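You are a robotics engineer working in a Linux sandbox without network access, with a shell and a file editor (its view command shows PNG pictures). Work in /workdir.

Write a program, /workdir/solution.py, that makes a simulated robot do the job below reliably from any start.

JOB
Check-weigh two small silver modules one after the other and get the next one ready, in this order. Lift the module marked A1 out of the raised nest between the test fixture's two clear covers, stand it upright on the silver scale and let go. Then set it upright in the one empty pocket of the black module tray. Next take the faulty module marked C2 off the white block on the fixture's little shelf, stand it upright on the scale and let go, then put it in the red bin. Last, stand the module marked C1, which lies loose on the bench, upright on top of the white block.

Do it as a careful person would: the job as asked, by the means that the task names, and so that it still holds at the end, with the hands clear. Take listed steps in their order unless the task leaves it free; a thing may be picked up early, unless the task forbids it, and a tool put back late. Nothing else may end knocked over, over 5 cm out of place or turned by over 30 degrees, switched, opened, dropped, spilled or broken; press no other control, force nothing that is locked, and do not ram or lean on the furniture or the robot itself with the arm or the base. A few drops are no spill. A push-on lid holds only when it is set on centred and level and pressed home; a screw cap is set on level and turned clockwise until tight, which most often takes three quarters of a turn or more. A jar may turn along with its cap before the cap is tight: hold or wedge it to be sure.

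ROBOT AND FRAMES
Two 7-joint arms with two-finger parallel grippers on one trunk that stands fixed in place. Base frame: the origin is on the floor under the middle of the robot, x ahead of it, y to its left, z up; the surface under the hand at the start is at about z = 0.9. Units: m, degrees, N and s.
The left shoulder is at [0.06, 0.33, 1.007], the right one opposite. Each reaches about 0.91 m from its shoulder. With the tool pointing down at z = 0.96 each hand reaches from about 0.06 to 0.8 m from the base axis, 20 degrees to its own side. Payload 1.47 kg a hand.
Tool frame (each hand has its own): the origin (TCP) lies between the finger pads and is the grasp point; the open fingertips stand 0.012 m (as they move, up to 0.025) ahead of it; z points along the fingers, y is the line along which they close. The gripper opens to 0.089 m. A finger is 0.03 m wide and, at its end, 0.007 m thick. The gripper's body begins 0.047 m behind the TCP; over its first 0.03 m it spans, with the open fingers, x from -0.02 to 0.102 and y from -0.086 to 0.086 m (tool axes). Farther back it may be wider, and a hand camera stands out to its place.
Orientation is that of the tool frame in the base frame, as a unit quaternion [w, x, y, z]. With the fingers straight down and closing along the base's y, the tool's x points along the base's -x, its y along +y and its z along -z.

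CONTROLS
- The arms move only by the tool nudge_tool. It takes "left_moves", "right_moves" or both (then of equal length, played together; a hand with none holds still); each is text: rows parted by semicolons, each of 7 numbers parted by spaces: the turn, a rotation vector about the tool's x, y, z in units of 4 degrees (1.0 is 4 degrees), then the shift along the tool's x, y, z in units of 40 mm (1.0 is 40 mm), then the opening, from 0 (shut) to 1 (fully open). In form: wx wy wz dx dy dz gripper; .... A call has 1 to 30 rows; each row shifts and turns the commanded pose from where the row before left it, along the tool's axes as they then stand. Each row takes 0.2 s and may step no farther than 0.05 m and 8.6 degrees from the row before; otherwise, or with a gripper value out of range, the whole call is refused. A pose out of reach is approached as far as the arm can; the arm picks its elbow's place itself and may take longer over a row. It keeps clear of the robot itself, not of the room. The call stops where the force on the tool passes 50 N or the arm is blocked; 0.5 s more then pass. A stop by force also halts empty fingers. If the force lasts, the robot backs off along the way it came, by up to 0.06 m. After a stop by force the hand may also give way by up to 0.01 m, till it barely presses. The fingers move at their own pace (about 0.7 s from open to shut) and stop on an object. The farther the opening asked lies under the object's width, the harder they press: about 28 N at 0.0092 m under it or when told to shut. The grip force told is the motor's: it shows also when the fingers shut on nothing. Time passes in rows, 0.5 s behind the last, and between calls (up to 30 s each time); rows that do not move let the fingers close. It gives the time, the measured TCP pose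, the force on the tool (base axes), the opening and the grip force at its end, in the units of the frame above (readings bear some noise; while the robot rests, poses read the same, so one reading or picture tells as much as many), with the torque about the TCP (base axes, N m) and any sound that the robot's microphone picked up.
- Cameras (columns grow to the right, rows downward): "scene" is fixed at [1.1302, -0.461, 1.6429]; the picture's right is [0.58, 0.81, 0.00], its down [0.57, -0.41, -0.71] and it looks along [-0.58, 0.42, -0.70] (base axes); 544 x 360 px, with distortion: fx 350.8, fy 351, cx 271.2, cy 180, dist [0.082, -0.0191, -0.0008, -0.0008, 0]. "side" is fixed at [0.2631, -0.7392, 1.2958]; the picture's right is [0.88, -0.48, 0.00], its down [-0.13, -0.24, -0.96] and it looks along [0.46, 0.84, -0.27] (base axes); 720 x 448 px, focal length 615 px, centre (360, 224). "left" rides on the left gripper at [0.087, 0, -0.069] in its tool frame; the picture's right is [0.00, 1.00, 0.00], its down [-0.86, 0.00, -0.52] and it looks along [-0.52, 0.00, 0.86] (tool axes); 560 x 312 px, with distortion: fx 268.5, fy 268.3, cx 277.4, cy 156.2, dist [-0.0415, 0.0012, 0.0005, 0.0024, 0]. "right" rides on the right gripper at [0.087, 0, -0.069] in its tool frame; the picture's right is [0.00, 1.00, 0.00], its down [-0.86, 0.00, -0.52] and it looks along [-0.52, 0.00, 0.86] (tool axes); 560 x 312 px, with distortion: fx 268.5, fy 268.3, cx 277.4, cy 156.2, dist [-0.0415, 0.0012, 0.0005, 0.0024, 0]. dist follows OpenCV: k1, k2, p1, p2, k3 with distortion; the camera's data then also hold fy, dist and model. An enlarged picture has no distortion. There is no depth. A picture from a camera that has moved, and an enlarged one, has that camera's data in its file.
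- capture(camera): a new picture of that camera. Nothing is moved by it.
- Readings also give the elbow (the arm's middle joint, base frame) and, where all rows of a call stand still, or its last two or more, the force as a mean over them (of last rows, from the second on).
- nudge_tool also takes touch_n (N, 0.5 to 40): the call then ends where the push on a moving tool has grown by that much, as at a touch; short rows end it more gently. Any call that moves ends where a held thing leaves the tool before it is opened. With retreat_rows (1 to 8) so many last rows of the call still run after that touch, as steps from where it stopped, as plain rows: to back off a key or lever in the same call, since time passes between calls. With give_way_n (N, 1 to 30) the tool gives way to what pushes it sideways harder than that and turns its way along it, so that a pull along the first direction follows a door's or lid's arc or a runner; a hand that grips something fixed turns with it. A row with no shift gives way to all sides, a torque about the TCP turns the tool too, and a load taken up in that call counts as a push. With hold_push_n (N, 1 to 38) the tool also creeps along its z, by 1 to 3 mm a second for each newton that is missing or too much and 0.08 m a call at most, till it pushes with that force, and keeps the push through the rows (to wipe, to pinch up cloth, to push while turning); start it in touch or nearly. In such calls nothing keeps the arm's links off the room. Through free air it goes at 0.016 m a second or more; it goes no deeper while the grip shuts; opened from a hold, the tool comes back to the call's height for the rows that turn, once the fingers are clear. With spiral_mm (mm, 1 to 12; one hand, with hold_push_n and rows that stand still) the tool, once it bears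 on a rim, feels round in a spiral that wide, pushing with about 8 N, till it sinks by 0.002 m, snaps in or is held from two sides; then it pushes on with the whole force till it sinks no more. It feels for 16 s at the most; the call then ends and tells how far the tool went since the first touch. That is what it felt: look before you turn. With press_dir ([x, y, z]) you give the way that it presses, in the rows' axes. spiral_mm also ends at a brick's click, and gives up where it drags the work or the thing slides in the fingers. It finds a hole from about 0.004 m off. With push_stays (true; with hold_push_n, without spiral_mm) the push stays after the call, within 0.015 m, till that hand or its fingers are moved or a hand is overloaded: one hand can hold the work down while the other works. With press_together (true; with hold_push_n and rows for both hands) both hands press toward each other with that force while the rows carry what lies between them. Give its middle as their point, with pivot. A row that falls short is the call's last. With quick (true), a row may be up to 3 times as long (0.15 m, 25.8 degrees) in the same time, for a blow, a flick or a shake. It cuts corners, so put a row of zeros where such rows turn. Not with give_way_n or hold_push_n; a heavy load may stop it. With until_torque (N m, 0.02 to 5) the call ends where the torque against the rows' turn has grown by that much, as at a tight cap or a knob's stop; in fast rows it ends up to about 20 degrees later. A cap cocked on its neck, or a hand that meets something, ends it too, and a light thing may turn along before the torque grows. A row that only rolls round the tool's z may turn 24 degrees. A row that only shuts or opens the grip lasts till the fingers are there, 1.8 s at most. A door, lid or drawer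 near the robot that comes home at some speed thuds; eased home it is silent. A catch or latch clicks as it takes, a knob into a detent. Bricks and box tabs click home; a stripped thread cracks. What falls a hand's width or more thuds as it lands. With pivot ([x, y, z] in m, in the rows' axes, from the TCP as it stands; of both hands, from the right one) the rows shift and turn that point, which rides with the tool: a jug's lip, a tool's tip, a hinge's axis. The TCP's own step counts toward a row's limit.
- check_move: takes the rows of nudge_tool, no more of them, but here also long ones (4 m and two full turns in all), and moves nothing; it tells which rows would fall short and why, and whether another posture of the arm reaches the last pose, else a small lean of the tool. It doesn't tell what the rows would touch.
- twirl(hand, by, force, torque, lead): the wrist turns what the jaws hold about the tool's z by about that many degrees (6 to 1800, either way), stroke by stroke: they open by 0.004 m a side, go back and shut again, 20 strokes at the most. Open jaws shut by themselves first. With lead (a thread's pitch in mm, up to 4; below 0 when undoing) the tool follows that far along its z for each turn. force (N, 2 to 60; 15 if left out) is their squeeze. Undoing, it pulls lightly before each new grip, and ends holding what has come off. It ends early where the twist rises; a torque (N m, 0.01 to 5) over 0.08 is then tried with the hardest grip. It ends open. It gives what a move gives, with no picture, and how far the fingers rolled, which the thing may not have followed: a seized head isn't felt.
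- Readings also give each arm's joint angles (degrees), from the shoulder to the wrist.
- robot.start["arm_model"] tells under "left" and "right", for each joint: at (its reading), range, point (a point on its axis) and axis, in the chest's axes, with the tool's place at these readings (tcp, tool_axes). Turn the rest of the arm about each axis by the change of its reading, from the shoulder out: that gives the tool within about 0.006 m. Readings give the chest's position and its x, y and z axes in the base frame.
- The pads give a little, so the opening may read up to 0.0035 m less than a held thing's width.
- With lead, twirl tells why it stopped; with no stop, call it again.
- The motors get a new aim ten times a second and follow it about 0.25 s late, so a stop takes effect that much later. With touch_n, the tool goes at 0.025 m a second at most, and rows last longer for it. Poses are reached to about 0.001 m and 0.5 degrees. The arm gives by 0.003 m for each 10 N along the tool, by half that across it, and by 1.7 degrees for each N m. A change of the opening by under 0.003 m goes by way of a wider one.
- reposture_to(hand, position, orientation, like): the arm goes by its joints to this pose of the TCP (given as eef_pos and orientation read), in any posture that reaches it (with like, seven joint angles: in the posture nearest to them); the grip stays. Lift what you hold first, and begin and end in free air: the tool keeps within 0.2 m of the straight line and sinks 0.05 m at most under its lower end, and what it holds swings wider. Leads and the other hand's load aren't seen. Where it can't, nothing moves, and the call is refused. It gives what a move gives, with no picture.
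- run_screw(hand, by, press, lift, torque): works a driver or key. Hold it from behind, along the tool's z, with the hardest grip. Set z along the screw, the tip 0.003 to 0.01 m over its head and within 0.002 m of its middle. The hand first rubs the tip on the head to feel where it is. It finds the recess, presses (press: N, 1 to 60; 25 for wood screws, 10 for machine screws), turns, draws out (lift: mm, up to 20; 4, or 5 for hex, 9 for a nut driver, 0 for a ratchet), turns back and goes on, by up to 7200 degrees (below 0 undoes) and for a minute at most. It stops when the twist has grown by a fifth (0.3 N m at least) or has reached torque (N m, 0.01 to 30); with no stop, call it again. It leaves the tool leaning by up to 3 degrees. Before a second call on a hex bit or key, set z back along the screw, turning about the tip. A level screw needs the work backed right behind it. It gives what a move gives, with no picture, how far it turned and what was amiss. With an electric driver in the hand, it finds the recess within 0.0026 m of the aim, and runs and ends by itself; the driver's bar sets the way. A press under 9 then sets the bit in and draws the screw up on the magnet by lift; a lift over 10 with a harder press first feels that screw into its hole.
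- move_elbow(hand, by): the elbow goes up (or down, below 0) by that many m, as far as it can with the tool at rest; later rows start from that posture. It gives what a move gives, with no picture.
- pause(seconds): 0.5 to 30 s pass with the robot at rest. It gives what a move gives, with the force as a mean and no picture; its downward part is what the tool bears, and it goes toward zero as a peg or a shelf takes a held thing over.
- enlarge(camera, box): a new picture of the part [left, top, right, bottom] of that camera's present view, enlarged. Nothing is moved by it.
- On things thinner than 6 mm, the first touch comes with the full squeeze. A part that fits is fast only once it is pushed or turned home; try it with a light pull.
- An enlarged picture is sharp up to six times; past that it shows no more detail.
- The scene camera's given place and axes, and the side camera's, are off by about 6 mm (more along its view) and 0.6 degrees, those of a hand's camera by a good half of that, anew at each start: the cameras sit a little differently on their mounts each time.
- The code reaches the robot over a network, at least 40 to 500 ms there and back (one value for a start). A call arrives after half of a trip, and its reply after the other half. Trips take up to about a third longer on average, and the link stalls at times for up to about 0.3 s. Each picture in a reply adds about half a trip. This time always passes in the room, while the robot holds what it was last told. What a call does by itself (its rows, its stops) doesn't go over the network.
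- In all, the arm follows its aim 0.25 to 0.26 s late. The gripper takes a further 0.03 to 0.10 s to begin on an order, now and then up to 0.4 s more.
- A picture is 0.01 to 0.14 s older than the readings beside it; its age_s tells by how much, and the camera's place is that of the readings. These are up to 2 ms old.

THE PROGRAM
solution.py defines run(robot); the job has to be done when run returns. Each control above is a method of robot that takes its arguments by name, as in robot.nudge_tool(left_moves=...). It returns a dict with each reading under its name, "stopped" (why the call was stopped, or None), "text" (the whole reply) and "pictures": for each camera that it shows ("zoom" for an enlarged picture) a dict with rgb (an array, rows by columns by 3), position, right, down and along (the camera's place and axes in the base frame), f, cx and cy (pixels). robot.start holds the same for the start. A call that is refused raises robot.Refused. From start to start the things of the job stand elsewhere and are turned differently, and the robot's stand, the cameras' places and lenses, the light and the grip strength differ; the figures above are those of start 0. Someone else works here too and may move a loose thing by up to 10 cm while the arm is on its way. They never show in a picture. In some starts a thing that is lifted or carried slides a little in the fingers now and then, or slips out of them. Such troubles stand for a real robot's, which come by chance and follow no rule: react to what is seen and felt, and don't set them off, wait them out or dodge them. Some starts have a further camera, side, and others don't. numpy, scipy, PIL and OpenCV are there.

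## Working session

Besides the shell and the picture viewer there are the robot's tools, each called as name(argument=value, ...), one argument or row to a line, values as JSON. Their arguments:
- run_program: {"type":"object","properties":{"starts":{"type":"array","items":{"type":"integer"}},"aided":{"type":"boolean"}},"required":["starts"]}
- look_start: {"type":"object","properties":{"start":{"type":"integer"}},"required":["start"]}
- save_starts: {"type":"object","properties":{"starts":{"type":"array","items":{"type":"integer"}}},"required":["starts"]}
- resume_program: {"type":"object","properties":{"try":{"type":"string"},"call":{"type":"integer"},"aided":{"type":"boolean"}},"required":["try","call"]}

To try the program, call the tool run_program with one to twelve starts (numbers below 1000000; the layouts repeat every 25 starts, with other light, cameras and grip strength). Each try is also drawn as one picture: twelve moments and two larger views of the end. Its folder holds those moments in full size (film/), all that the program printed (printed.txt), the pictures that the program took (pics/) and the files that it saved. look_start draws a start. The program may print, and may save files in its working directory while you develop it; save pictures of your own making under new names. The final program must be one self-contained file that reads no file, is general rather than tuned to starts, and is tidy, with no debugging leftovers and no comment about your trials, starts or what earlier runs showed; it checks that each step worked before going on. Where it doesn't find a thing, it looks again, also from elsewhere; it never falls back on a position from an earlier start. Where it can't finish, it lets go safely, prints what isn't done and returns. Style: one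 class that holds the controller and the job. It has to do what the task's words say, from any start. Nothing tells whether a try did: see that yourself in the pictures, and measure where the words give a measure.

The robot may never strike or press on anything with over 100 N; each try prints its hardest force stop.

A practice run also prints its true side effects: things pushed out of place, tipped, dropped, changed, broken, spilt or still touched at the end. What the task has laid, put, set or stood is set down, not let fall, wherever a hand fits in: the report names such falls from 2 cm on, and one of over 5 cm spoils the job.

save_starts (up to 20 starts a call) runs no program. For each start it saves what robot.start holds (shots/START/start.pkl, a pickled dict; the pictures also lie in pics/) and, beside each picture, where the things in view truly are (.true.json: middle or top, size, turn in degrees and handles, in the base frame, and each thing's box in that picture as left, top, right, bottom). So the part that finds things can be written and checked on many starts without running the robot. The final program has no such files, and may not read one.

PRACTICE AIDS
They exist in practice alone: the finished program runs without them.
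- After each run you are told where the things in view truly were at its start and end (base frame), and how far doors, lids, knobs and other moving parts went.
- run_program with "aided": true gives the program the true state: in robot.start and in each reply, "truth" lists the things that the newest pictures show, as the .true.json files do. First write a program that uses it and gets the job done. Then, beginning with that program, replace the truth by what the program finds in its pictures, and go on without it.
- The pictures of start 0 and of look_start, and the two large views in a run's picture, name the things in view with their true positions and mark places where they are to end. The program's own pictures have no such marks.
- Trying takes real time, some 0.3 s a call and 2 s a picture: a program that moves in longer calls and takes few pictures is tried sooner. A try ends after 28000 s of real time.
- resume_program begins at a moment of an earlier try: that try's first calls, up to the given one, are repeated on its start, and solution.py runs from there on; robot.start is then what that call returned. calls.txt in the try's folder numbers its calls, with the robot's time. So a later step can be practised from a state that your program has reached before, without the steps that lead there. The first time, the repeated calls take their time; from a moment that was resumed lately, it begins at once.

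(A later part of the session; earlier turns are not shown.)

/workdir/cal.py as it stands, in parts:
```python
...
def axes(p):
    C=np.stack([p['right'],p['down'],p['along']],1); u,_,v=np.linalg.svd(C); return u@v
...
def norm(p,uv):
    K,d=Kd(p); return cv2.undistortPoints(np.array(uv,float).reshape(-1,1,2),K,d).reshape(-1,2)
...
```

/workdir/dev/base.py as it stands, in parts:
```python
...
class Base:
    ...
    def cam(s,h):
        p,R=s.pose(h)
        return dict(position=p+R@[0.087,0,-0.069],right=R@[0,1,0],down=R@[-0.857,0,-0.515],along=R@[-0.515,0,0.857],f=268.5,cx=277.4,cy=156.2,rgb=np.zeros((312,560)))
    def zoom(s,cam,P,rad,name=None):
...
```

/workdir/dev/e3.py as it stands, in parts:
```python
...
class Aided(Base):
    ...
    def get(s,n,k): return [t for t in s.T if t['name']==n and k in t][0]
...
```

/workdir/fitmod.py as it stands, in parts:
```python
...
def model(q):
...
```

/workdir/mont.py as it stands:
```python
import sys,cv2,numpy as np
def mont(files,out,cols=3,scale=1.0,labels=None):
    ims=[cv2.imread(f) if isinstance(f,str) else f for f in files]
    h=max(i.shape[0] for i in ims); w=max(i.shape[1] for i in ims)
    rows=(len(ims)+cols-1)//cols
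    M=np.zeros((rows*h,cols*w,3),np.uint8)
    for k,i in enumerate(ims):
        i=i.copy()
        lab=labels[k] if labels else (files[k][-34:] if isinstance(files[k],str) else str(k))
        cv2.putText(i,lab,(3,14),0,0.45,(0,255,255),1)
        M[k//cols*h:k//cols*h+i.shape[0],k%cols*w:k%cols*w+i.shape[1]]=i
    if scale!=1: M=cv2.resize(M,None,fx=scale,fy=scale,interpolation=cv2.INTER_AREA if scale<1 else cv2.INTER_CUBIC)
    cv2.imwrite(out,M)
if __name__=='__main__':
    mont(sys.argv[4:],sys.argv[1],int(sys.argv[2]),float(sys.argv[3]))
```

View /workdir/v/a.png

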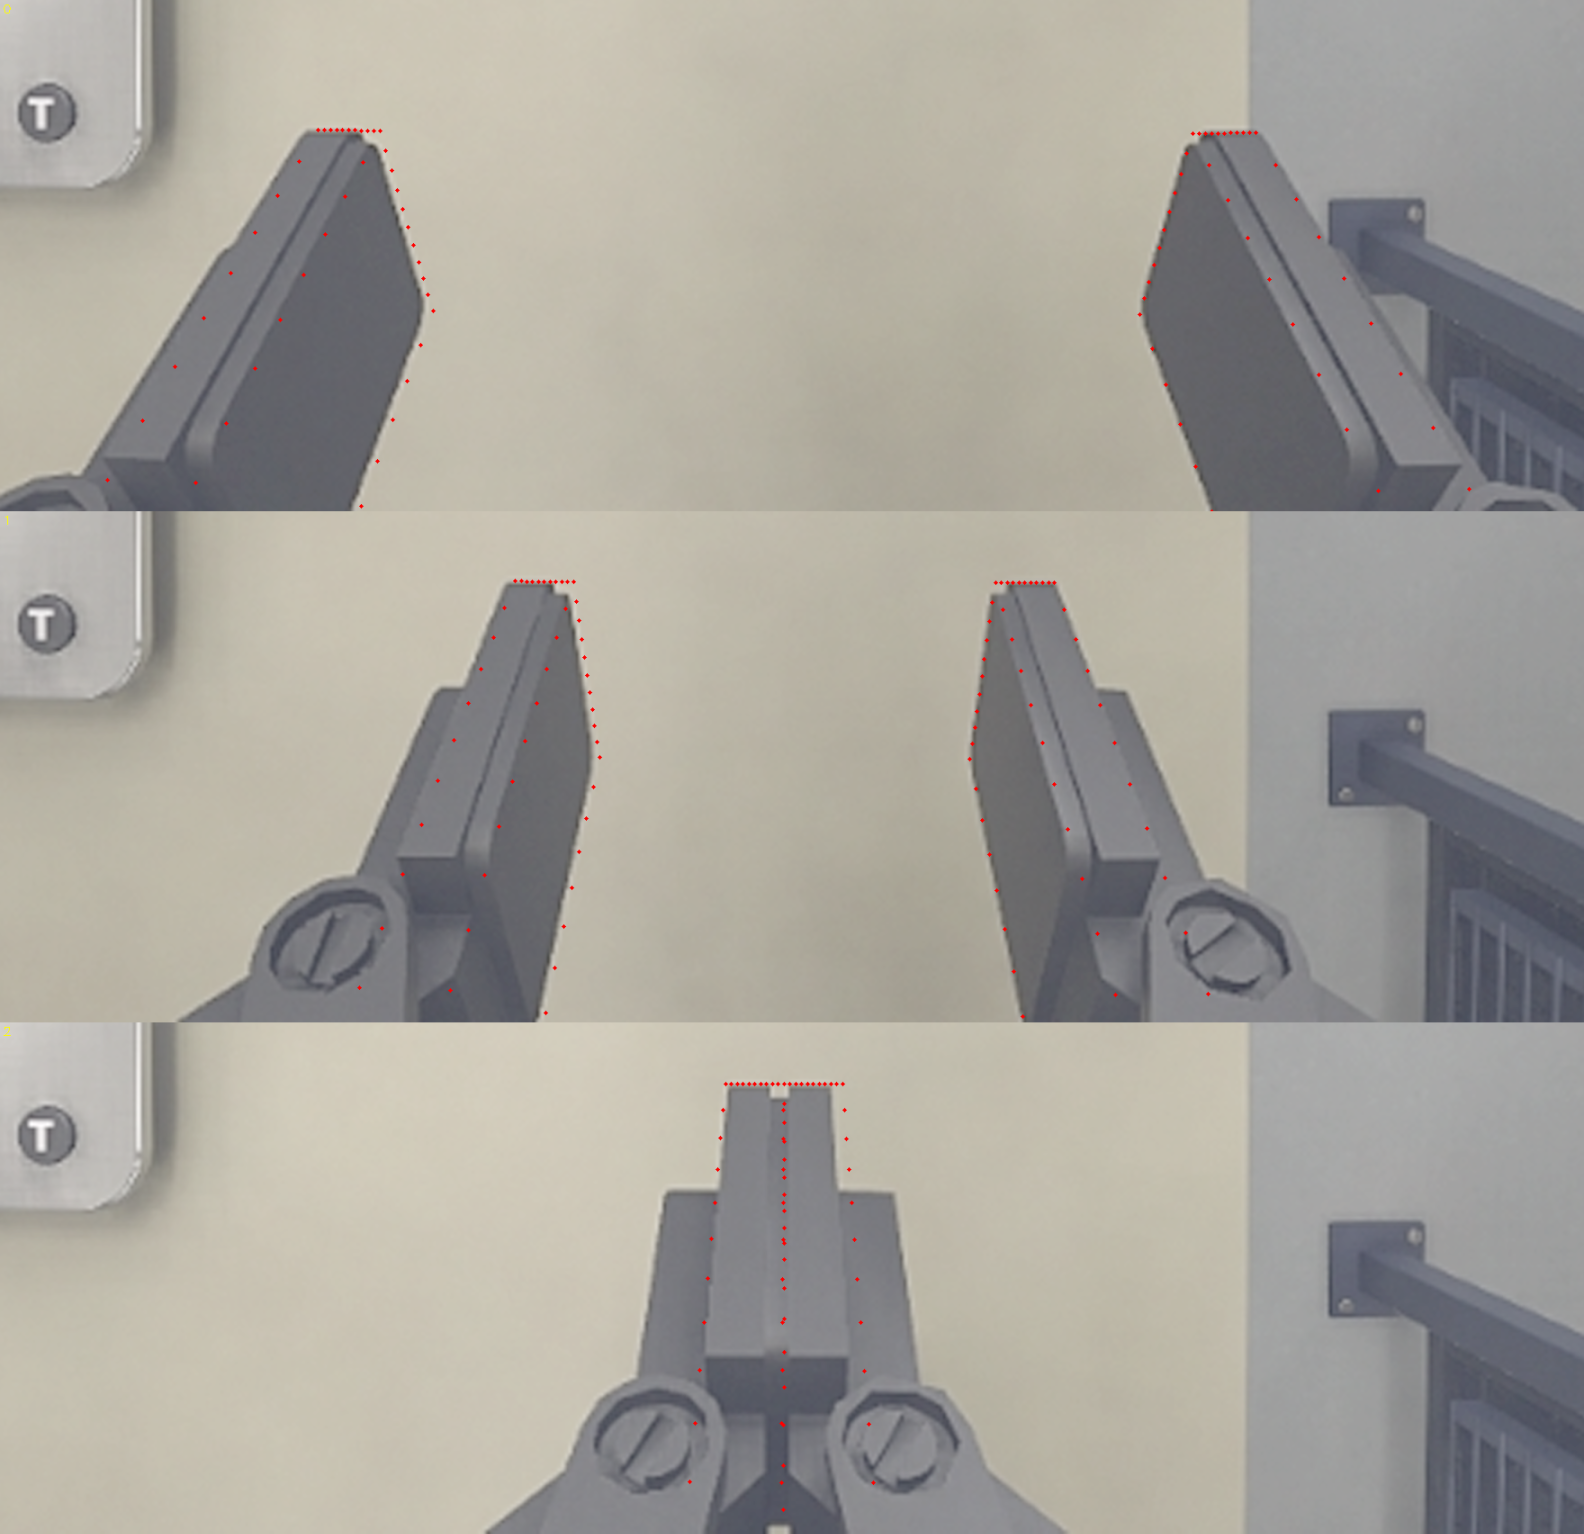

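View /workdir/v/b.png

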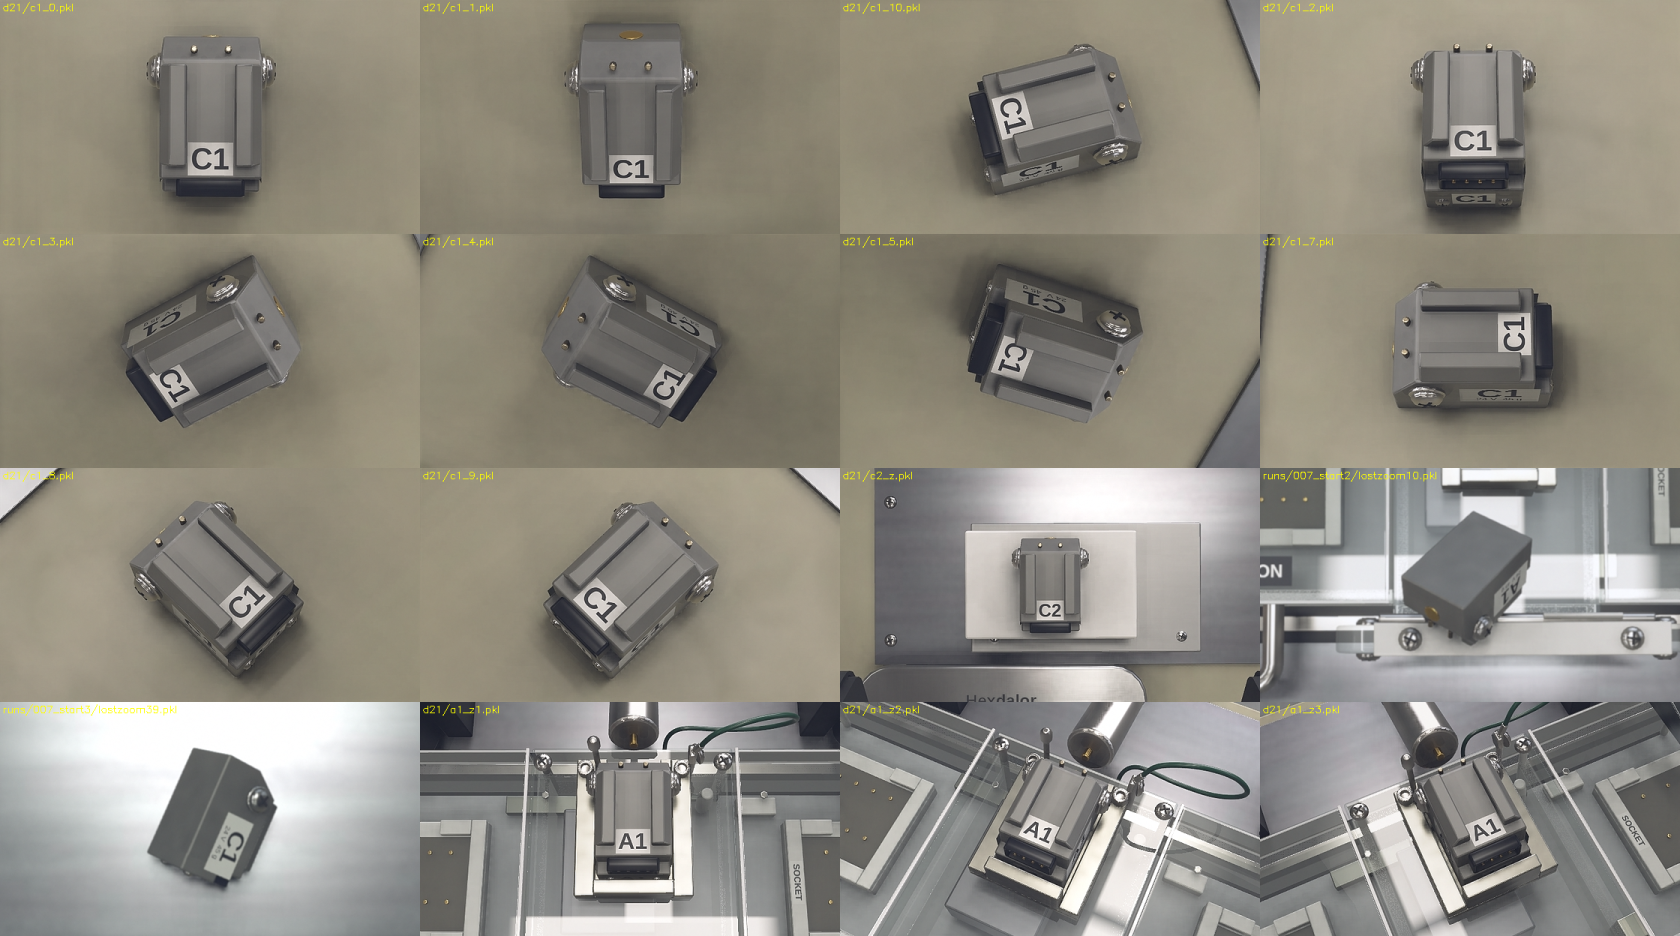

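```bash
cd /workdir; mkdir -p src; cat > src/a_vision.py <<'E'
"""Check-weigh modules A1 and C2, put them away, and stand C1 on the white block.

Things are found by fitting edge models to the hand cameras' pictures. Poses are
4 x 4 matrices in the base frame; models are given in mm, all else in m and degrees.
"""
from collections import namedtuple

import cv2
import numpy as np
from scipy.spatial.transform import Rotation

MM = 0.001
X, Y, Z = np.eye(3)
BENCH = 0.9

Picture = namedtuple("Picture", "rgb camera lens distortion tool opening")
View = namedtuple("View", "eye height corner pixel colour usable levels")
Shape = namedtuple("Shape", "points tangents faces kinds weights centre radius")
Fit = namedtuple("Fit", "pose score")


# ---------------------------------------------------------------- poses

def pose(position=(0, 0, 0), rotation=np.eye(3)):
    position, rotation = np.asarray(position, float), np.asarray(rotation, float)
    out = np.zeros(np.broadcast_shapes(position.shape[:-1], rotation.shape[:-2]) + (4, 4))
    out[..., :3, :3], out[..., :3, 3], out[..., 3, 3] = rotation, position, 1
    return out


def turn(axis, degrees):
    vectors = np.multiply.outer(np.radians(degrees), axis)
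    return Rotation.from_rotvec(vectors).as_matrix()


def placed(frames, points):
    """The points of one or many frames, in the base frame."""
    return np.asarray(points) @ np.swapaxes(frames[..., :3, :3], -1, -2) + frames[..., None, :3, 3]


def shifted(frame, offset):
    return pose(frame[..., :3, 3] + offset, frame[..., :3, :3])


def lean(frame):
    """Degrees between the frame's z axis and the vertical."""
    return np.degrees(np.arccos(np.clip(frame[..., 2, 2], -1, 1)))


def heading(frame):
    return np.degrees(np.arctan2(frame[..., 1, 0], frame[..., 0, 0]))


def apart(first, second):
    return np.linalg.norm(first[..., :3, 3] - second[..., :3, 3], axis=-1)


def grid(*axes):
    return np.stack(np.meshgrid(*axes, indexing="ij"), -1).reshape(-1, len(axes))


def around(reach, step):
    count = int(np.ceil(reach / step))
    return np.arange(-count, count + 1) * step


def corners(x0, x1, y0, y1, z):
    return np.array([(x0, y0, z), (x1, y0, z), (x1, y1, z), (x0, y1, z)], float)


# ---------------------------------------------------------------- edge models

BINS = 16
EDGE, LIGHT, DARK = "edge", "light inside", "dark inside"
PLAIN, RED = BINS + BINS // 2, BINS + BINS // 2 + 1
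SIGNED, UNSIGNED = -1, -2


def line(start, end, faces, step, kind=EDGE, weight=1.0):
    """Samples of an edge that shows when one of its two faces does; inside is to its left."""
    start, end = np.array(start, float), np.array(end, float)
    length = np.linalg.norm(end - start)
    count = max(1, round(length / step))
    tangent = (end - start) / length * (-1 if kind == DARK else 1)
    rest = [*tangent, *faces[0], *faces[-1], UNSIGNED if kind == EDGE else SIGNED, weight * length / count]
    return [[*(start + (end - start) * (i + 0.5) / count), *rest] for i in range(count)]


def outline(ring, step, kind=EDGE, weight=1.0):
    """Samples of the border of a flat mark, its corners counter-clockwise as seen."""
    ring = np.array(ring, float)
    normal = np.cross(ring[1] - ring[0], ring[2] - ring[1])
    normal /= np.linalg.norm(normal)
    return [sample for start, end in zip(ring, np.roll(ring, -1, 0))
            for sample in line(start, end, [normal], step, kind, weight)]


def prism(profile, half_width, step, kind=EDGE, weight=1.0):
    """Samples of the edges of a solid with this clockwise (x, z) profile."""
    ring = np.insert(np.array(profile, float), 1, 0, axis=1)
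    ends = np.roll(ring, -1, 0)
    normals = np.cross(ends - ring, Y)
    normals /= np.linalg.norm(normals, axis=1, keepdims=True)
    side, samples = half_width * Y, []
    for i, (start, end) in enumerate(zip(ring, ends)):
        samples += line(start - side, start + side, [normals[i - 1], normals[i]], step, kind, weight)
        for sign in (-1, 1):
            samples += line(start + sign * side, end + sign * side, [normals[i], sign * Y], step, kind, weight)
    return samples


def area(points, normal, channel, weight):
    """Samples of a surface that is plain or red."""
    tangent = np.cross(normal, X + 2 * Y + 3 * Z)
    return [[*point, *tangent / np.linalg.norm(tangent), *normal, *normal, channel, weight] for point in points]


def shape(samples):
    table = np.array(samples, np.float32)
    points = table[:, :3] * MM
    centre = (points.min(0) + points.max(0)) / 2
    radius = np.sqrt(np.mean(np.sum((points - centre) ** 2, axis=1)))
    return Shape(points, table[:, 3:6], (table[:, 6:9], table[:, 9:12]),
                 table[:, 12].astype(int), table[:, 13], centre, radius)


def module_shape():
    """Origin under the middle of the foot, x from the connector to the rear."""
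    step = 5
    samples = prism([(-19.6, 0), (-19.6, 13), (-14.6, 13), (-14.6, 23.1), (13.6, 23.1), (20, 12.5), (20, 0)],
                    12.6, step)
    samples += outline(corners(-14.4, -6.3, -5.5, 5.5, 23.1), step, LIGHT, 2.5)
    samples += outline(corners(-20, -14.6, -8.4, 8.4, 21.5), step, DARK, 1.5)
    samples += outline([(-20, 8.4, 14.8), (-20, -8.4, 14.8), (-20, -8.4, 21.5), (-20, 8.4, 21.5)], step, DARK, 0.5)
    samples += outline([(-19.6, 5.5, 3), (-19.6, -5.5, 3), (-19.6, -5.5, 11), (-19.6, 5.5, 11)], step, LIGHT, 1.5)
    for side in (-1, 1):
        label = [(x, side * 12.6, z) for x, z in ((-16.9, 7), (-16.9, 17.3), (3.2, 17.3), (3.2, 7))]
        samples += outline(label[::side], step, LIGHT, 1.5)
        samples += outline(corners(-11.4, 12.5, *sorted((side * 6.1, side * 9.7)), 27), step, EDGE, 0.5)
        ring = [(11.7 + 4.2 * np.sin(a), side * 13.6, 15.5 + 4.2 * np.cos(a)) for a in np.arange(6) * np.pi / 3]
        samples += outline(ring[::side], step)
        samples += line((8.7, side * 15.7, 15.5), (14.7, side * 15.7, 15.5), [Z, -Z], step)
        samples += area(grid([-12, 0, 12], [side * 12.6], [3.5]), side * Y, PLAIN, 4)
    samples += area(grid([-1, 4, 9], [-2, 2], [23.1]), Z, PLAIN, 4)
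    samples += area(grid([-14, -5, 5, 14], [-7, 0, 7], [0]), -Z, PLAIN, 4)
    return shape(samples)


def finger_tip(opening):
    """How far the fingertips stand ahead of the TCP."""
    return np.interp(opening, [0.032, 0.05, 0.07, 0.089], [0.0248, 0.0229, 0.0187, 0.012])


def finger_shape(opening, q=(0.3, 7.6, 2, 15, -15, 0, -0.5, 10.5, 12)):
    """The dark outline of the open fingers as the hand's camera sees it."""
    pad, tip = opening / 2 / MM, finger_tip(opening) / MM
    samples = []
    for side in (-1, 1):
        runs = [((q[3], pad + q[1], tip - 14), (q[3], pad + q[1], tip - 1)),
                ((q[3], pad + q[1] - 0.5, tip + q[5]), (q[3], pad + q[2], tip + q[5])),
                ((12, pad + q[0], tip + q[6]), (-11, pad + q[0], tip + q[6])),
                ((q[4], pad + q[0], tip - 4), (q[4], pad + q[0], tip - 22)),
                ((q[7], pad + q[8], tip - 30), (q[7], pad + q[8], tip - 16))]
        for (start, end), weight in zip(runs, (1, 3, 1, 1, 1)):
            ends = np.array([start, end]) * (1, side, 1)
            samples += line(*ends[::side], [X], 1.5, DARK, weight)
    return shape(samples)


def finger_points(opening, steps=(4, 3, 8)):
    """Points that fill both fingers, in the tool frame."""
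    across, through, along = (np.linspace(0, 1, count) for count in steps)
    points = []
    for u, v, w in grid(across, through, along):
        depth = 0.06 * w
        thickness = np.interp(depth, [0.01, 0.017, 0.036, 0.06], [0.0076, 0.013, 0.014, 0.03])
        points.append((0.03 * u - 0.015, opening / 2 + v * thickness, finger_tip(opening) - depth))
    return np.concatenate([points, np.multiply(points, (1, -1, 1))])


# ---------------------------------------------------------------- pictures

def project(picture, points):
    local = (points - picture.camera[:3, 3]) @ picture.camera[:3, :3]
    depth = np.maximum(local[..., 2], 1e-3)
    u, v = local[..., 0] / depth, local[..., 1] / depth
    k1, k2, p1, p2, k3 = picture.distortion
    r2 = np.minimum(u * u + v * v, 2.5)
    scale = 1 + r2 * (k1 + r2 * (k2 + r2 * k3))
    bent = np.stack([u * scale + 2 * p1 * u * v + p2 * (r2 + 2 * u * u),
                     v * scale + 2 * p2 * u * v + p1 * (r2 + 2 * v * v)], -1)
    return (bent * picture.lens[:2] + picture.lens[2:]).astype(np.float32)


def clear_of_fingers(picture):
    mask = np.ones(picture.rgb.shape[:2], np.uint8)
    for finger in np.split(finger_points(picture.opening), 2):
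        hull = cv2.convexHull(project(picture, placed(picture.tool, finger)))
        cv2.fillConvexPoly(mask, hull.round().astype(np.int32), 0)
    return cv2.erode(mask, np.ones((5, 5), np.uint8))


def plan_image(picture, centre, reach, pixel, hide_fingers=True):
    """The picture laid out on the level plane through centre: Lab colours, and where they hold."""
    steps = around(reach, pixel)
    points = (centre + grid(steps, steps, [0])).reshape(len(steps), len(steps), 3)
    source = project(picture, points)
    rgb = cv2.remap(picture.rgb, source, None, cv2.INTER_CUBIC, borderMode=cv2.BORDER_REPLICATE)
    mask = clear_of_fingers(picture) if hide_fingers else np.ones(picture.rgb.shape[:2], np.uint8)
    usable = cv2.erode(cv2.remap(mask, source, None, cv2.INTER_NEAREST), np.ones((3, 3), np.uint8))
    return cv2.cvtColor(rgb.astype(np.float32) / 255, cv2.COLOR_RGB2Lab), usable.astype(np.float32), points[0, 0]


def edge_channels(colour, usable):
    """Thin edges sorted by direction, with and without their sign, then plainness and redness."""
    smooth = cv2.GaussianBlur(colour, (0, 0), 0.9) * np.float32([1, 1.6, 1.6])
    along_x, along_y = (cv2.Sobel(smooth, -1, *order, scale=1 / 8) for order in ((0, 1), (1, 0)))
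    sizes = np.hypot(along_x, along_y)
    best = sizes.argmax(2)[..., None]
    size, dx, dy = (np.take_along_axis(a, best, 2)[..., 0] for a in (sizes, along_x, along_y))
    rows, columns = np.indices(size.shape, np.float32)
    ridge = usable.copy()
    for sign in (-1, 1):
        step = sign / (size + 1e-6)
        ridge *= size >= cv2.remap(size, columns + step * dy, rows + step * dx, cv2.INTER_LINEAR)
    faint = max(0.6, 2.5 * np.percentile(size[usable > 0], 30)) if usable.any() else 1
    strength = ridge * size ** 2 / (size ** 2 + np.float32(faint) ** 2)
    channels = np.zeros(size.shape + (RED + 1,), np.float32)
    found = strength > 0.05
    direction = np.arctan2(-dx[found], dy[found])[:, None] - np.arange(BINS) * 2 * np.pi / BINS
    signed = strength[found, None] * np.exp(9 * (np.cos(direction) - 1))
    unsigned = signed[:, :BINS // 2] + signed[:, BINS // 2:]
    lighter = (along_x[..., 0] * dx + along_y[..., 0] * dy)[found, None] > 0
    channels[found, :BINS] = np.where(lighter, signed, np.roll(signed, BINS // 2, 1))
    channels[found, BINS:PLAIN] = unsigned
    channels[..., PLAIN] = strength
    channels[..., RED] = usable * np.clip((colour[..., 1] - 12) / 12, 0, 1)
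    return channels


def view(picture, centre, reach, hide_fingers=True):
    """Evidence for edges round centre, at several levels of tolerance."""
    eye = picture.camera[:3, 3]
    pixel = (eye[2] - centre[2]) / picture.lens[0]
    colour, usable, corner = plan_image(picture, np.asarray(centre, float), reach, pixel, hide_fingers)
    channels, levels = edge_channels(colour, usable), []
    while min(channels.shape[:2]) > 12:
        near = cv2.GaussianBlur(channels, (0, 0), 0.9)
        near[..., :RED] = np.tanh(3 * 2 ** len(levels) * near[..., :RED])
        near[..., :PLAIN] -= 0.7 * cv2.GaussianBlur(near, (0, 0), 3)[..., :PLAIN]
        near[..., PLAIN] *= -1
        padded = np.pad(near.transpose(2, 0, 1), ((0, 0), (1, 1), (0, 0)))
        levels.append(padded.reshape(-1, near.shape[1]))
        channels = cv2.pyrDown(channels)
    return View(eye, centre[2], corner, pixel, colour, usable, levels)


# ---------------------------------------------------------------- fitting

def evidence(model, seen, poses, tolerance):
    """Per pose: the summed response, the weight that could be checked, and the weight that faces the camera."""
    level = int(np.clip(round(np.log2(tolerance / seen.pixel)), 0, len(seen.levels) - 1))
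    stack = seen.levels[level]
    rotations = poses[:, :3, :3].astype(np.float32)
    origins = (poses[:, :3, 3] - seen.eye).astype(np.float32)
    rays = (rotations.reshape(-1, 3) @ model.points.T).reshape(len(poses), 3, -1) + origins[..., None]
    tangents = (rotations.reshape(-1, 3) @ model.tangents.T).reshape(rays.shape)
    eyes = -np.einsum("nij,ni->nj", rotations, origins)
    facing = np.maximum(*(eyes @ face.T - np.sum(model.points * face, 1) for face in model.faces))
    slope_x, slope_y = rays[:, 0] / rays[:, 2], rays[:, 1] / rays[:, 2]
    run_x, run_y = tangents[:, 0] - slope_x * tangents[:, 2], tangents[:, 1] - slope_y * tangents[:, 2]
    weights = np.clip(facing / np.linalg.norm(eyes, axis=1, keepdims=True) * 4 - 0.2, 0, 1)
    weights *= model.weights * np.minimum(cv2.magnitude(run_x, run_y), 1)
    bins = np.rint(cv2.phase(run_x, run_y) * np.float32(BINS / 2 / np.pi)).astype(np.int16)
    bins &= np.select([model.kinds == SIGNED, model.kinds == UNSIGNED], [BINS - 1, BINS // 2 - 1], 0).astype(np.int16)
    bins += np.select([model.kinds == SIGNED, model.kinds == UNSIGNED], [0, BINS], model.kinds).astype(np.int16)
    drop = np.float32((seen.height - seen.eye[2]) / seen.pixel)
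    row, column = (slope * drop + np.float32((seen.eye[i] - seen.corner[i]) / seen.pixel)
                   for i, slope in enumerate((slope_x, slope_y)))
    checked = weights * cv2.remap(seen.usable, column, row, cv2.INTER_NEAREST)
    shrink = np.float32(0.5 ** level)
    response = cv2.remap(stack, column * shrink, row * shrink + 1 + bins * np.float32(len(stack) // (RED + 1)),
                         cv2.INTER_LINEAR)
    return np.einsum("nm,nm->n", checked, response), checked.sum(1), weights.sum(1)


def scores(model, views, poses, tolerance):
    out = []
    for start in range(0, len(poses), 500):
        response, checked, facing = np.sum([evidence(model, seen, poses[start:start + 500], tolerance)
                                            for seen in views], axis=0)
        out.append(response / np.sqrt(checked * facing + 1))
    return np.concatenate(out)


def leaders(model, poses, values, count, spacing):
    """The best poses that differ from each other."""
    order = np.argsort(-values)[:40 * count]
    marks = placed(poses[order], model.centre + model.radius * np.array([X, -X, Y]))
    kept = []
    while len(order) and len(kept) < count:
        kept.append(order[0])
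        differs = np.linalg.norm(marks - marks[0], axis=2).max(1) > spacing
        order, marks = order[differs], marks[differs]
    return poses[kept]


def fit(model, views, seeds, tolerance, freedom, count=12):
    """Climb from the best seeds. freedom scales shifts along, then turns about, the base's axes."""
    random = np.random.default_rng(0)
    finest = min(seen.pixel for seen in views)
    poses, values = seeds, scores(model, views, seeds, tolerance)
    tries = 8 * np.count_nonzero(freedom)
    while True:
        poses = leaders(model, poses, values, count, tolerance)
        last = tolerance < 1.4 * finest
        for size in (1, 1, 0.7, 0.5, 0.3) + (0.5, 0.3, 0.3, 0.2, 0.1) * int(last):
            steps = random.normal(size=(tries, 6)) * freedom * size * tolerance
            steps = np.concatenate([np.zeros((1, 6)), steps])
            rotations = Rotation.from_rotvec(steps[:, 3:] / model.radius).as_matrix() @ poses[:, None, :3, :3]
            centres = placed(poses, [model.centre]) + steps[:, :3]
            trials = pose(centres - rotations @ model.centre, rotations)
            marks = scores(model, views, trials.reshape(-1, 4, 4), tolerance).reshape(len(poses), -1)
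            poses, values = trials[np.arange(len(poses)), marks.argmax(1)], marks.max(1)
        if last:
            return Fit(poses[values.argmax()], float(values.max()))
        tolerance, count = tolerance / 2, max(3, count // 2)
        values = scores(model, views, poses, tolerance)


LEVEL, FREE, SLIDING = (1, 1, 0, 0, 0, 1), (1,) * 6, (1, 1, 1, 0, 0, 0)


def standing(centre, reach, step, yaws):
    """Upright poses on a level grid round centre."""
    steps = around(reach, step)
    offsets = grid(steps, steps, [0])
    offsets = offsets[np.linalg.norm(offsets, axis=1) <= reach + step]
    return pose((centre + offsets)[:, None], turn(Z, yaws)).reshape(-1, 4, 4)
E
cat > vt.py <<'E'
import pickle,glob,time,sys
exec(open('/workdir/src/a_vision.py').read())
np.set_printoptions(precision=4,suppress=True,linewidth=200)
from mont import mont
L=lambda f:pickle.load(open(f,'rb'))
def pic(p,D=np.eye(4),e=None):
    if isinstance(p,str):p=L(p)
    C=np.stack([p['right'],p['down'],p['along']],1);u,_,v=np.linalg.svd(C);C=u@v
    T=pose(*p['pose']); cam=pose(p['position'],C)
    if e is not None: cam=cam@pose(e[:3],Rotation.from_rotvec(e[3:]).as_matrix())
    return Picture(p['rgb'],T@D@np.linalg.inv(T)@cam,np.array([p['f'],p.get('fy',p['f']),p['cx'],p['cy']]),np.array(p.get('dist',np.zeros(5))),T,p['opening'])
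def draw(P,model,T,S=1,crop=None,im=None,col=(0,0,255),text=None):
    if im is None: im=cv2.resize(cv2.cvtColor(P.rgb,cv2.COLOR_RGB2BGR),None,fx=S,fy=S,interpolation=cv2.INTER_CUBIC)
    eye=np.linalg.inv(T)[:3]@np.r_[P.camera[:3,3],1]
    vis=np.maximum(*(((eye-model.points)*f).sum(1) for f in model.faces))>0.1*np.linalg.norm(eye)
    for a,t,k in zip(model.points[vis],model.tangents[vis],model.kinds[vis]):
        l=model.radius*0.04*(k<0)
        u=(project(P,placed(T,[a-l*t,a+l*t]))+.5)*S-.5
        cv2.line(im,tuple(np.round(u[0]*16).astype(int)),tuple(np.round(u[1]*16).astype(int)),col if k==-2 else (0,255,0) if k==-1 else (255,0,0),1,cv2.LINE_AA,4)
    if crop:
        c=project(P,placed(T,[model.centre]))[0]*S; r=crop*P.lens[0]*S/np.linalg.norm(eye)
        im=cv2.resize(cv2.getRectSubPix(im,(int(2*r),int(2*r)),(float(c[0]),float(c[1]))),(200,200),interpolation=cv2.INTER_AREA)
    if text: cv2.putText(im,text,(3,im.shape[0]-5),0,.45,(0,255,255),1)
    return im
e21=np.load('/workdir/d21/e.npy')
def calib(P,q=None):
    m=finger_shape(P.opening) if q is None else finger_shape(P.opening,q)
    c=placed(P.tool,[m.centre])[0]
    v=view(P,c,0.075,False)
    s=around(0.008,0.002)
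    f=fit(m,[v],shifted(P.tool,grid(s,s,s)),0.0016,SLIDING)
    return np.linalg.inv(np.linalg.inv(P.tool)@f.pose),f
E
cat > t2.py <<'E'
from vt import *
ims=[]
for f in ['d21/f_089.pkl','d21/f_open.pkl','d21/f_070.pkl','d21/f_050.pkl','d21/scale_full.pkl','d21/c2_full.pkl','d21/c1_full0.pkl','d21/c1_full3.pkl']:
    P=pic(f,e=e21); t=time.time(); D,F=calib(P); print(f,P.opening,D[:3,3]*1000,F.score,time.time()-t)
    ims.append(draw(P,finger_shape(P.opening),F.pose,3)[180*3:,80*3:480*3])
mont(ims[:4],'v/a.png',1,1)
for s in (0,2,3,4,5,17):
  for h in ('right','left'):
    o=[]
    for f in sorted(glob.glob('runs/007_start%d/p0[1-4]*%s.pkl'%(s,h))):
        D,F=calib(pic(f)); o.append(np.r_[D[:3,3]*1000,F.score].round(2))
    print(s,h,*o)
E
python t2.py
```

```text
d21/f_089.pkl 0.089 [-0.2401  0.4887  0.0183] 0.49559488892555237 0.6761958599090576
d21/f_open.pkl 0.0889 [ 0.2222  0.338  -0.1612] 0.3408925533294678 0.3193368911743164
d21/f_070.pkl 0.0698 [-0.5317  0.5059  0.6331] 0.500679075717926 0.31169891357421875
d21/f_050.pkl 0.05 [ 0.2002  0.442  -0.0868] 0.4571874439716339 0.302243709564209
d21/scale_full.pkl 0.0889 [-0.4006  0.3775 -0.0038] 0.5434319972991943 0.372514009475708
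d21/c2_full.pkl 0.0889 [-0.2792  0.2774  0.208 ] 0.5383649468421936 0.43686437606811523
d21/c1_full0.pkl 0.089 [-0.2876  0.328   0.2068] 0.5021733641624451 0.45618534088134766
d21/c1_full3.pkl 0.089 [-0.5823 -0.1883  0.271 ] 0.4865091145038605 1.0437569618225098
0 right [-2.13  5.17 -0.6   0.35] [-1.98  5.   -1.15  0.52]
0 left [2.56 5.24 3.61 0.4 ] [2.6  5.18 4.22 0.5 ]
2 right [-1.79  0.47  3.46  0.4 ] [-1.59  0.78  3.63  0.5 ]
2 left [ 0.25  2.24 -0.13  0.47] [-0.    2.37  0.37  0.5 ]
3 right [-1.82 -1.6   3.86  0.37] [-1.78 -1.66  3.98  0.54]
3 left [ 2.26  3.88 -3.79  0.5 ] [ 2.23  3.97 -3.99  0.54]
4 right [ 1.45 -3.57  0.18  0.39] [ 1.26 -3.6   0.09  0.55]
4 left [-1.92 -0.95 -2.58  0.51] [-1.96 -1.08 -2.93  0.54]
5 right [-0.67  0.76  5.27  0.38] [-0.89  0.86  5.78  0.57]
5 left [ 0.23  0.58 -0.05  0.42] [-0.23  0.97  0.27  0.55]
17 right [ 3.97  3.1  -1.95  0.25] [0.28 1.32 2.06 0.54]
17 left [ 0.72 -1.78  4.58  0.44] [-0.45 -2.19  5.45  0.51]
```

View /workdir/v/a.png

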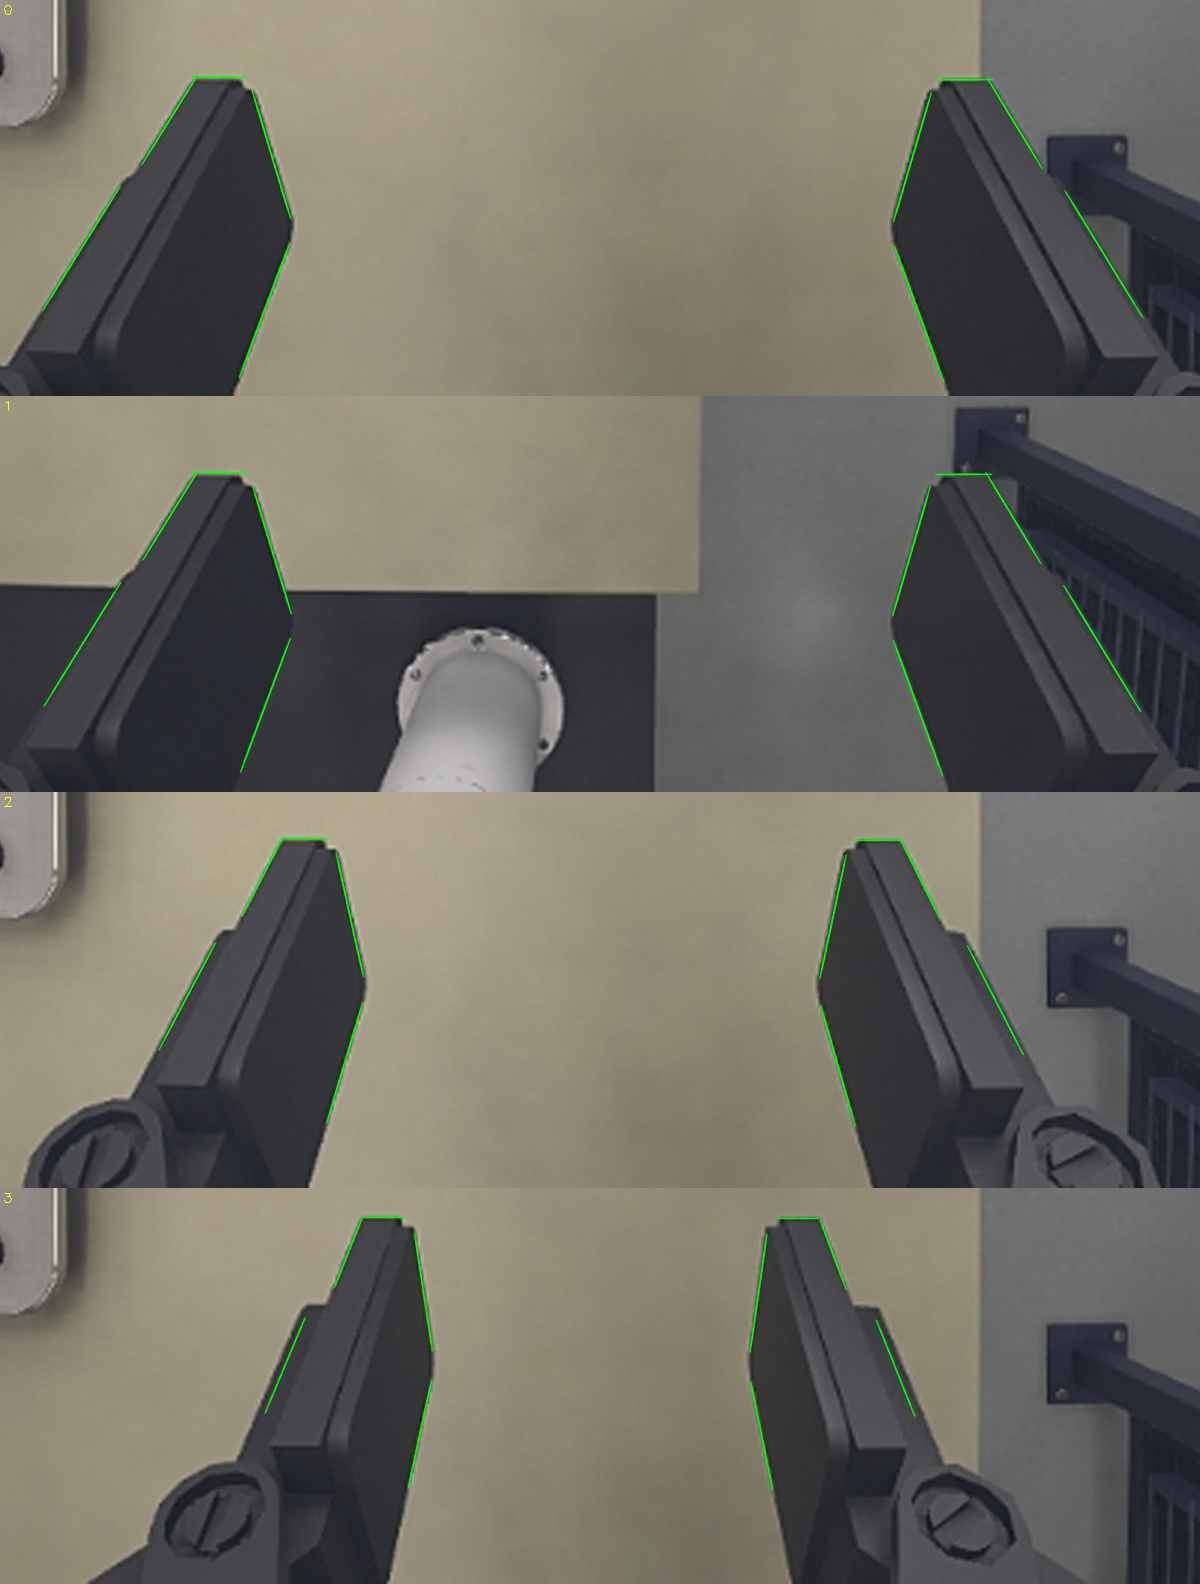

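```bash
cd /workdir; python - <<'E'
s=open('src/a_vision.py').read()
a=s.index('def finger_shape'); b=s.index('def finger_points')
s=s[:a]+'''def finger_shape(opening):
    """The dark outline of the open fingers as the hand's camera sees it."""
    runs = [((15, 7.5, -14), (15, 7.5, -1), 1), ((15, 7, 0), (15, 2, 0), 3),
            ((12, 0.2, -0.5), (-11, 0.2, -0.5), 1), ((-15, 0.2, -4), (-15, 0.2, -22), 1)]
    samples = []
    for side in (-1, 1):
        for *ends, weight in runs:
            ends = (ends + np.array([0, opening / 2, finger_tip(opening)]) / MM) * (1, side, 1)
            samples += line(*ends[::side], [X], 1.5, DARK, weight)
    return shape(samples)


'''+s[b:]
open('src/a_vision.py','w').write(s)
E
cat >> vt.py <<'E'
_D={}
def Dof(s,h):
    if (s,h) not in _D: _D[s,h]=calib(pic(glob.glob('/workdir/runs/007_start%d/p0*survey%s.pkl'%(s,h))[0]))[0]
    return _D[s,h]
def tpose(t): return pose(np.array(t['centre'])-[0,0,.0138],turn(Z,t['yaw']-90))
E
cat > t3.py <<'E'
from vt import *
M=module_shape(); print(len(M.points),M.radius)
ims=[];res={}
for s in (0,3,4,5,17):
  for f in sorted(glob.glob('runs/007_start%d/p*.pkl'%s)):
    tag=f.split('_')[-1][:-4]
    if tag not in('look','pre','at','after'): continue
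    p=L(f); P=pic(p,Dof(s,p['hand']))
    name=f.split('_')[-2]; 
    ms=[t for t in p['truth'] if t['name']=='small silver module']
    t=ms[{'A1':0,'C2':1,'C1':2}[name[:2]]]; T=tpose(t); t0=time.time()
    c=T[:3,3]+[0.011,-0.007,0]
    v=view(P,c+[0,0,.014],0.13)
    F=fit(M,[v],standing(c,0.1,0.004,np.arange(0,360,15)+5),0.003,LEVEL,24)
    err=(F.pose[:3,3]-T[:3,3])*1000; dy=(heading(F.pose)-heading(T)+180)%360-180
    seeds=standing(c,0.1,0.004,np.arange(0,360,15)+5); seeds=seeds[apart(seeds,T)>0.03]
    G=fit(M,[v],seeds,0.003,LEVEL,24)
    res.setdefault((name,tag),[]).append('%5.1f %5.1f %4.0f %.2f/%.2f|'%(err[0],err[1],dy,F.score,G.score))
    if s in(0,): ims.append(draw(P,M,F.pose,4,0.035,text='%s %s %.2f'%(name,tag,F.score)))
for k in res: print('%-10s'%' '.join(k),*res[k])
print(time.time()-t0)
mont(ims,'v/a.png',8,1)
E
python t3.py
```

```text
201 0.019375758
A1s look     1.1  -0.8    1 0.28/0.15|   0.2  -0.1    0 0.34/0.17|   0.4  -1.6   -0 0.33/0.18|   1.1  -0.2    1 0.29/0.15|  -0.3   0.3   -0 0.28/0.15|
A1s pre      0.5  -0.4   -0 0.35/0.18|   0.3  -0.2    0 0.36/0.20|   0.4  -0.5    0 0.34/0.20|   1.2  -0.0   -0 0.41/0.17|   0.8  -0.3    0 0.41/0.19|
A1s at       0.8  -0.2   -0 0.38/0.17|   0.2  -0.1    0 0.36/0.19|   0.3  -0.5    0 0.32/0.17|   1.3  -0.4    0 0.39/0.17|   0.6  -0.8    0 0.35/0.19|
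A1s after    0.2  -0.3    0 0.36/0.20|   0.3   0.2    1 0.35/0.18|   1.1  -0.4   -0 0.35/0.20|   1.6   0.5   -0 0.39/0.21|   0.5   0.9   -1 0.35/0.21|
A1t look    -0.3   0.8    1 0.33/0.20|   0.4   0.4    0 0.35/0.18|  -0.5   0.8    0 0.34/0.19|   0.9   1.3    0 0.37/0.20|  -0.2   0.1   -2 0.33/0.20|
A1t pre     -0.5  -0.1    1 0.38/0.14|  91.4 -62.7 -180 0.13/0.13|  -0.2  -0.4    0 0.34/0.12|  -0.5   0.0    0 0.36/0.14|   0.3   0.4   -0 0.38/0.12|  -0.5   0.7   -0 0.34/0.12|
A1t at      -0.4  -0.1    1 0.32/0.10|  -0.0  -1.0    1 0.29/0.08|   0.4  -0.1    0 0.28/0.12|   0.5   0.1   -0 0.34/0.10|   0.1   1.1    1 0.24/0.11|
A1t after   60.5  -0.1 -177 0.42/0.42|  60.4  -1.0 -177 0.40/0.40|  58.7  -0.2 -177 0.36/0.36|  60.1   1.1 -178 0.40/0.40|  59.8  -1.7 -177 0.37/0.37|
C2s look     1.2  -1.1    0 0.33/0.20|  -0.0  -0.3   -0 0.33/0.16|   0.5  -0.5   -0 0.28/0.15|   0.9   0.9    0 0.35/0.20|  -0.2   1.4   -1 0.30/0.18|
C2s pre      0.3  -0.5   -0 0.37/0.16|   0.4  -0.3    0 0.33/0.13|   0.3   0.5    0 0.31/0.13|   0.6   0.6   -0 0.32/0.15|   0.2   0.6   -1 0.30/0.18|
C2s at       0.2  -0.3    0 0.31/0.14|   0.3  -0.4   -0 0.26/0.11|   0.6   0.9   -0 0.31/0.14|   1.4   0.6    0 0.22/0.16|   1.0   0.3    0 0.31/0.10|
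C2s after    0.6   0.2    0 0.36/0.12|   0.2  -0.1    1 0.34/0.12|   0.8  -0.1    1 0.33/0.14|   1.0   0.4   -0 0.35/0.14|   0.9   0.7   -0 0.32/0.18|
C2b look     0.1   0.6    1 0.34/0.20|  -0.7   0.7    1 0.31/0.18|   0.7   1.2   -1 0.36/0.20|   0.8   0.1   -0 0.34/0.20|
C2b pre     -0.3  -0.3    0 0.33/0.13|  -0.2   0.1    0 0.37/0.14|   0.2   0.3    0 0.35/0.14|   0.1   0.4    0 0.35/0.12|
C2b at      -0.1  -0.5    0 0.30/0.13|   0.1  -0.1    1 0.30/0.10|   0.1   0.0   -0 0.31/0.12|   0.6   0.7    1 0.25/0.10|
C2b after   -0.0  -0.3   -0 0.32/0.12|  -0.4   1.0    1 0.36/0.19|   0.1   0.3   -0 0.38/0.12|   0.3   0.2    0 0.36/0.17|
C1b look    -0.0   0.7    0 0.30/0.15|   0.3  -0.7    1 0.29/0.15|   0.9   0.1    0 0.35/0.16|   0.3   1.3    3 0.26/0.18|
C1b pre     -0.5   0.7    0 0.36/0.08|   0.6   0.2    0 0.37/0.12|   1.0   0.4   -0 0.34/0.07|   0.3   0.2   -0 0.30/0.15|
C1b at      -0.3   0.9    1 0.32/0.09|   0.8   0.3    0 0.32/0.09|   1.0   0.3    1 0.22/0.12|   0.5  -0.0   -0 0.31/0.10|
C1b after    0.5  -0.3    0 0.34/0.17|   0.8   0.6    0 0.36/0.16|   1.0  -0.0   -0 0.31/0.15|
1.880321741104126
```

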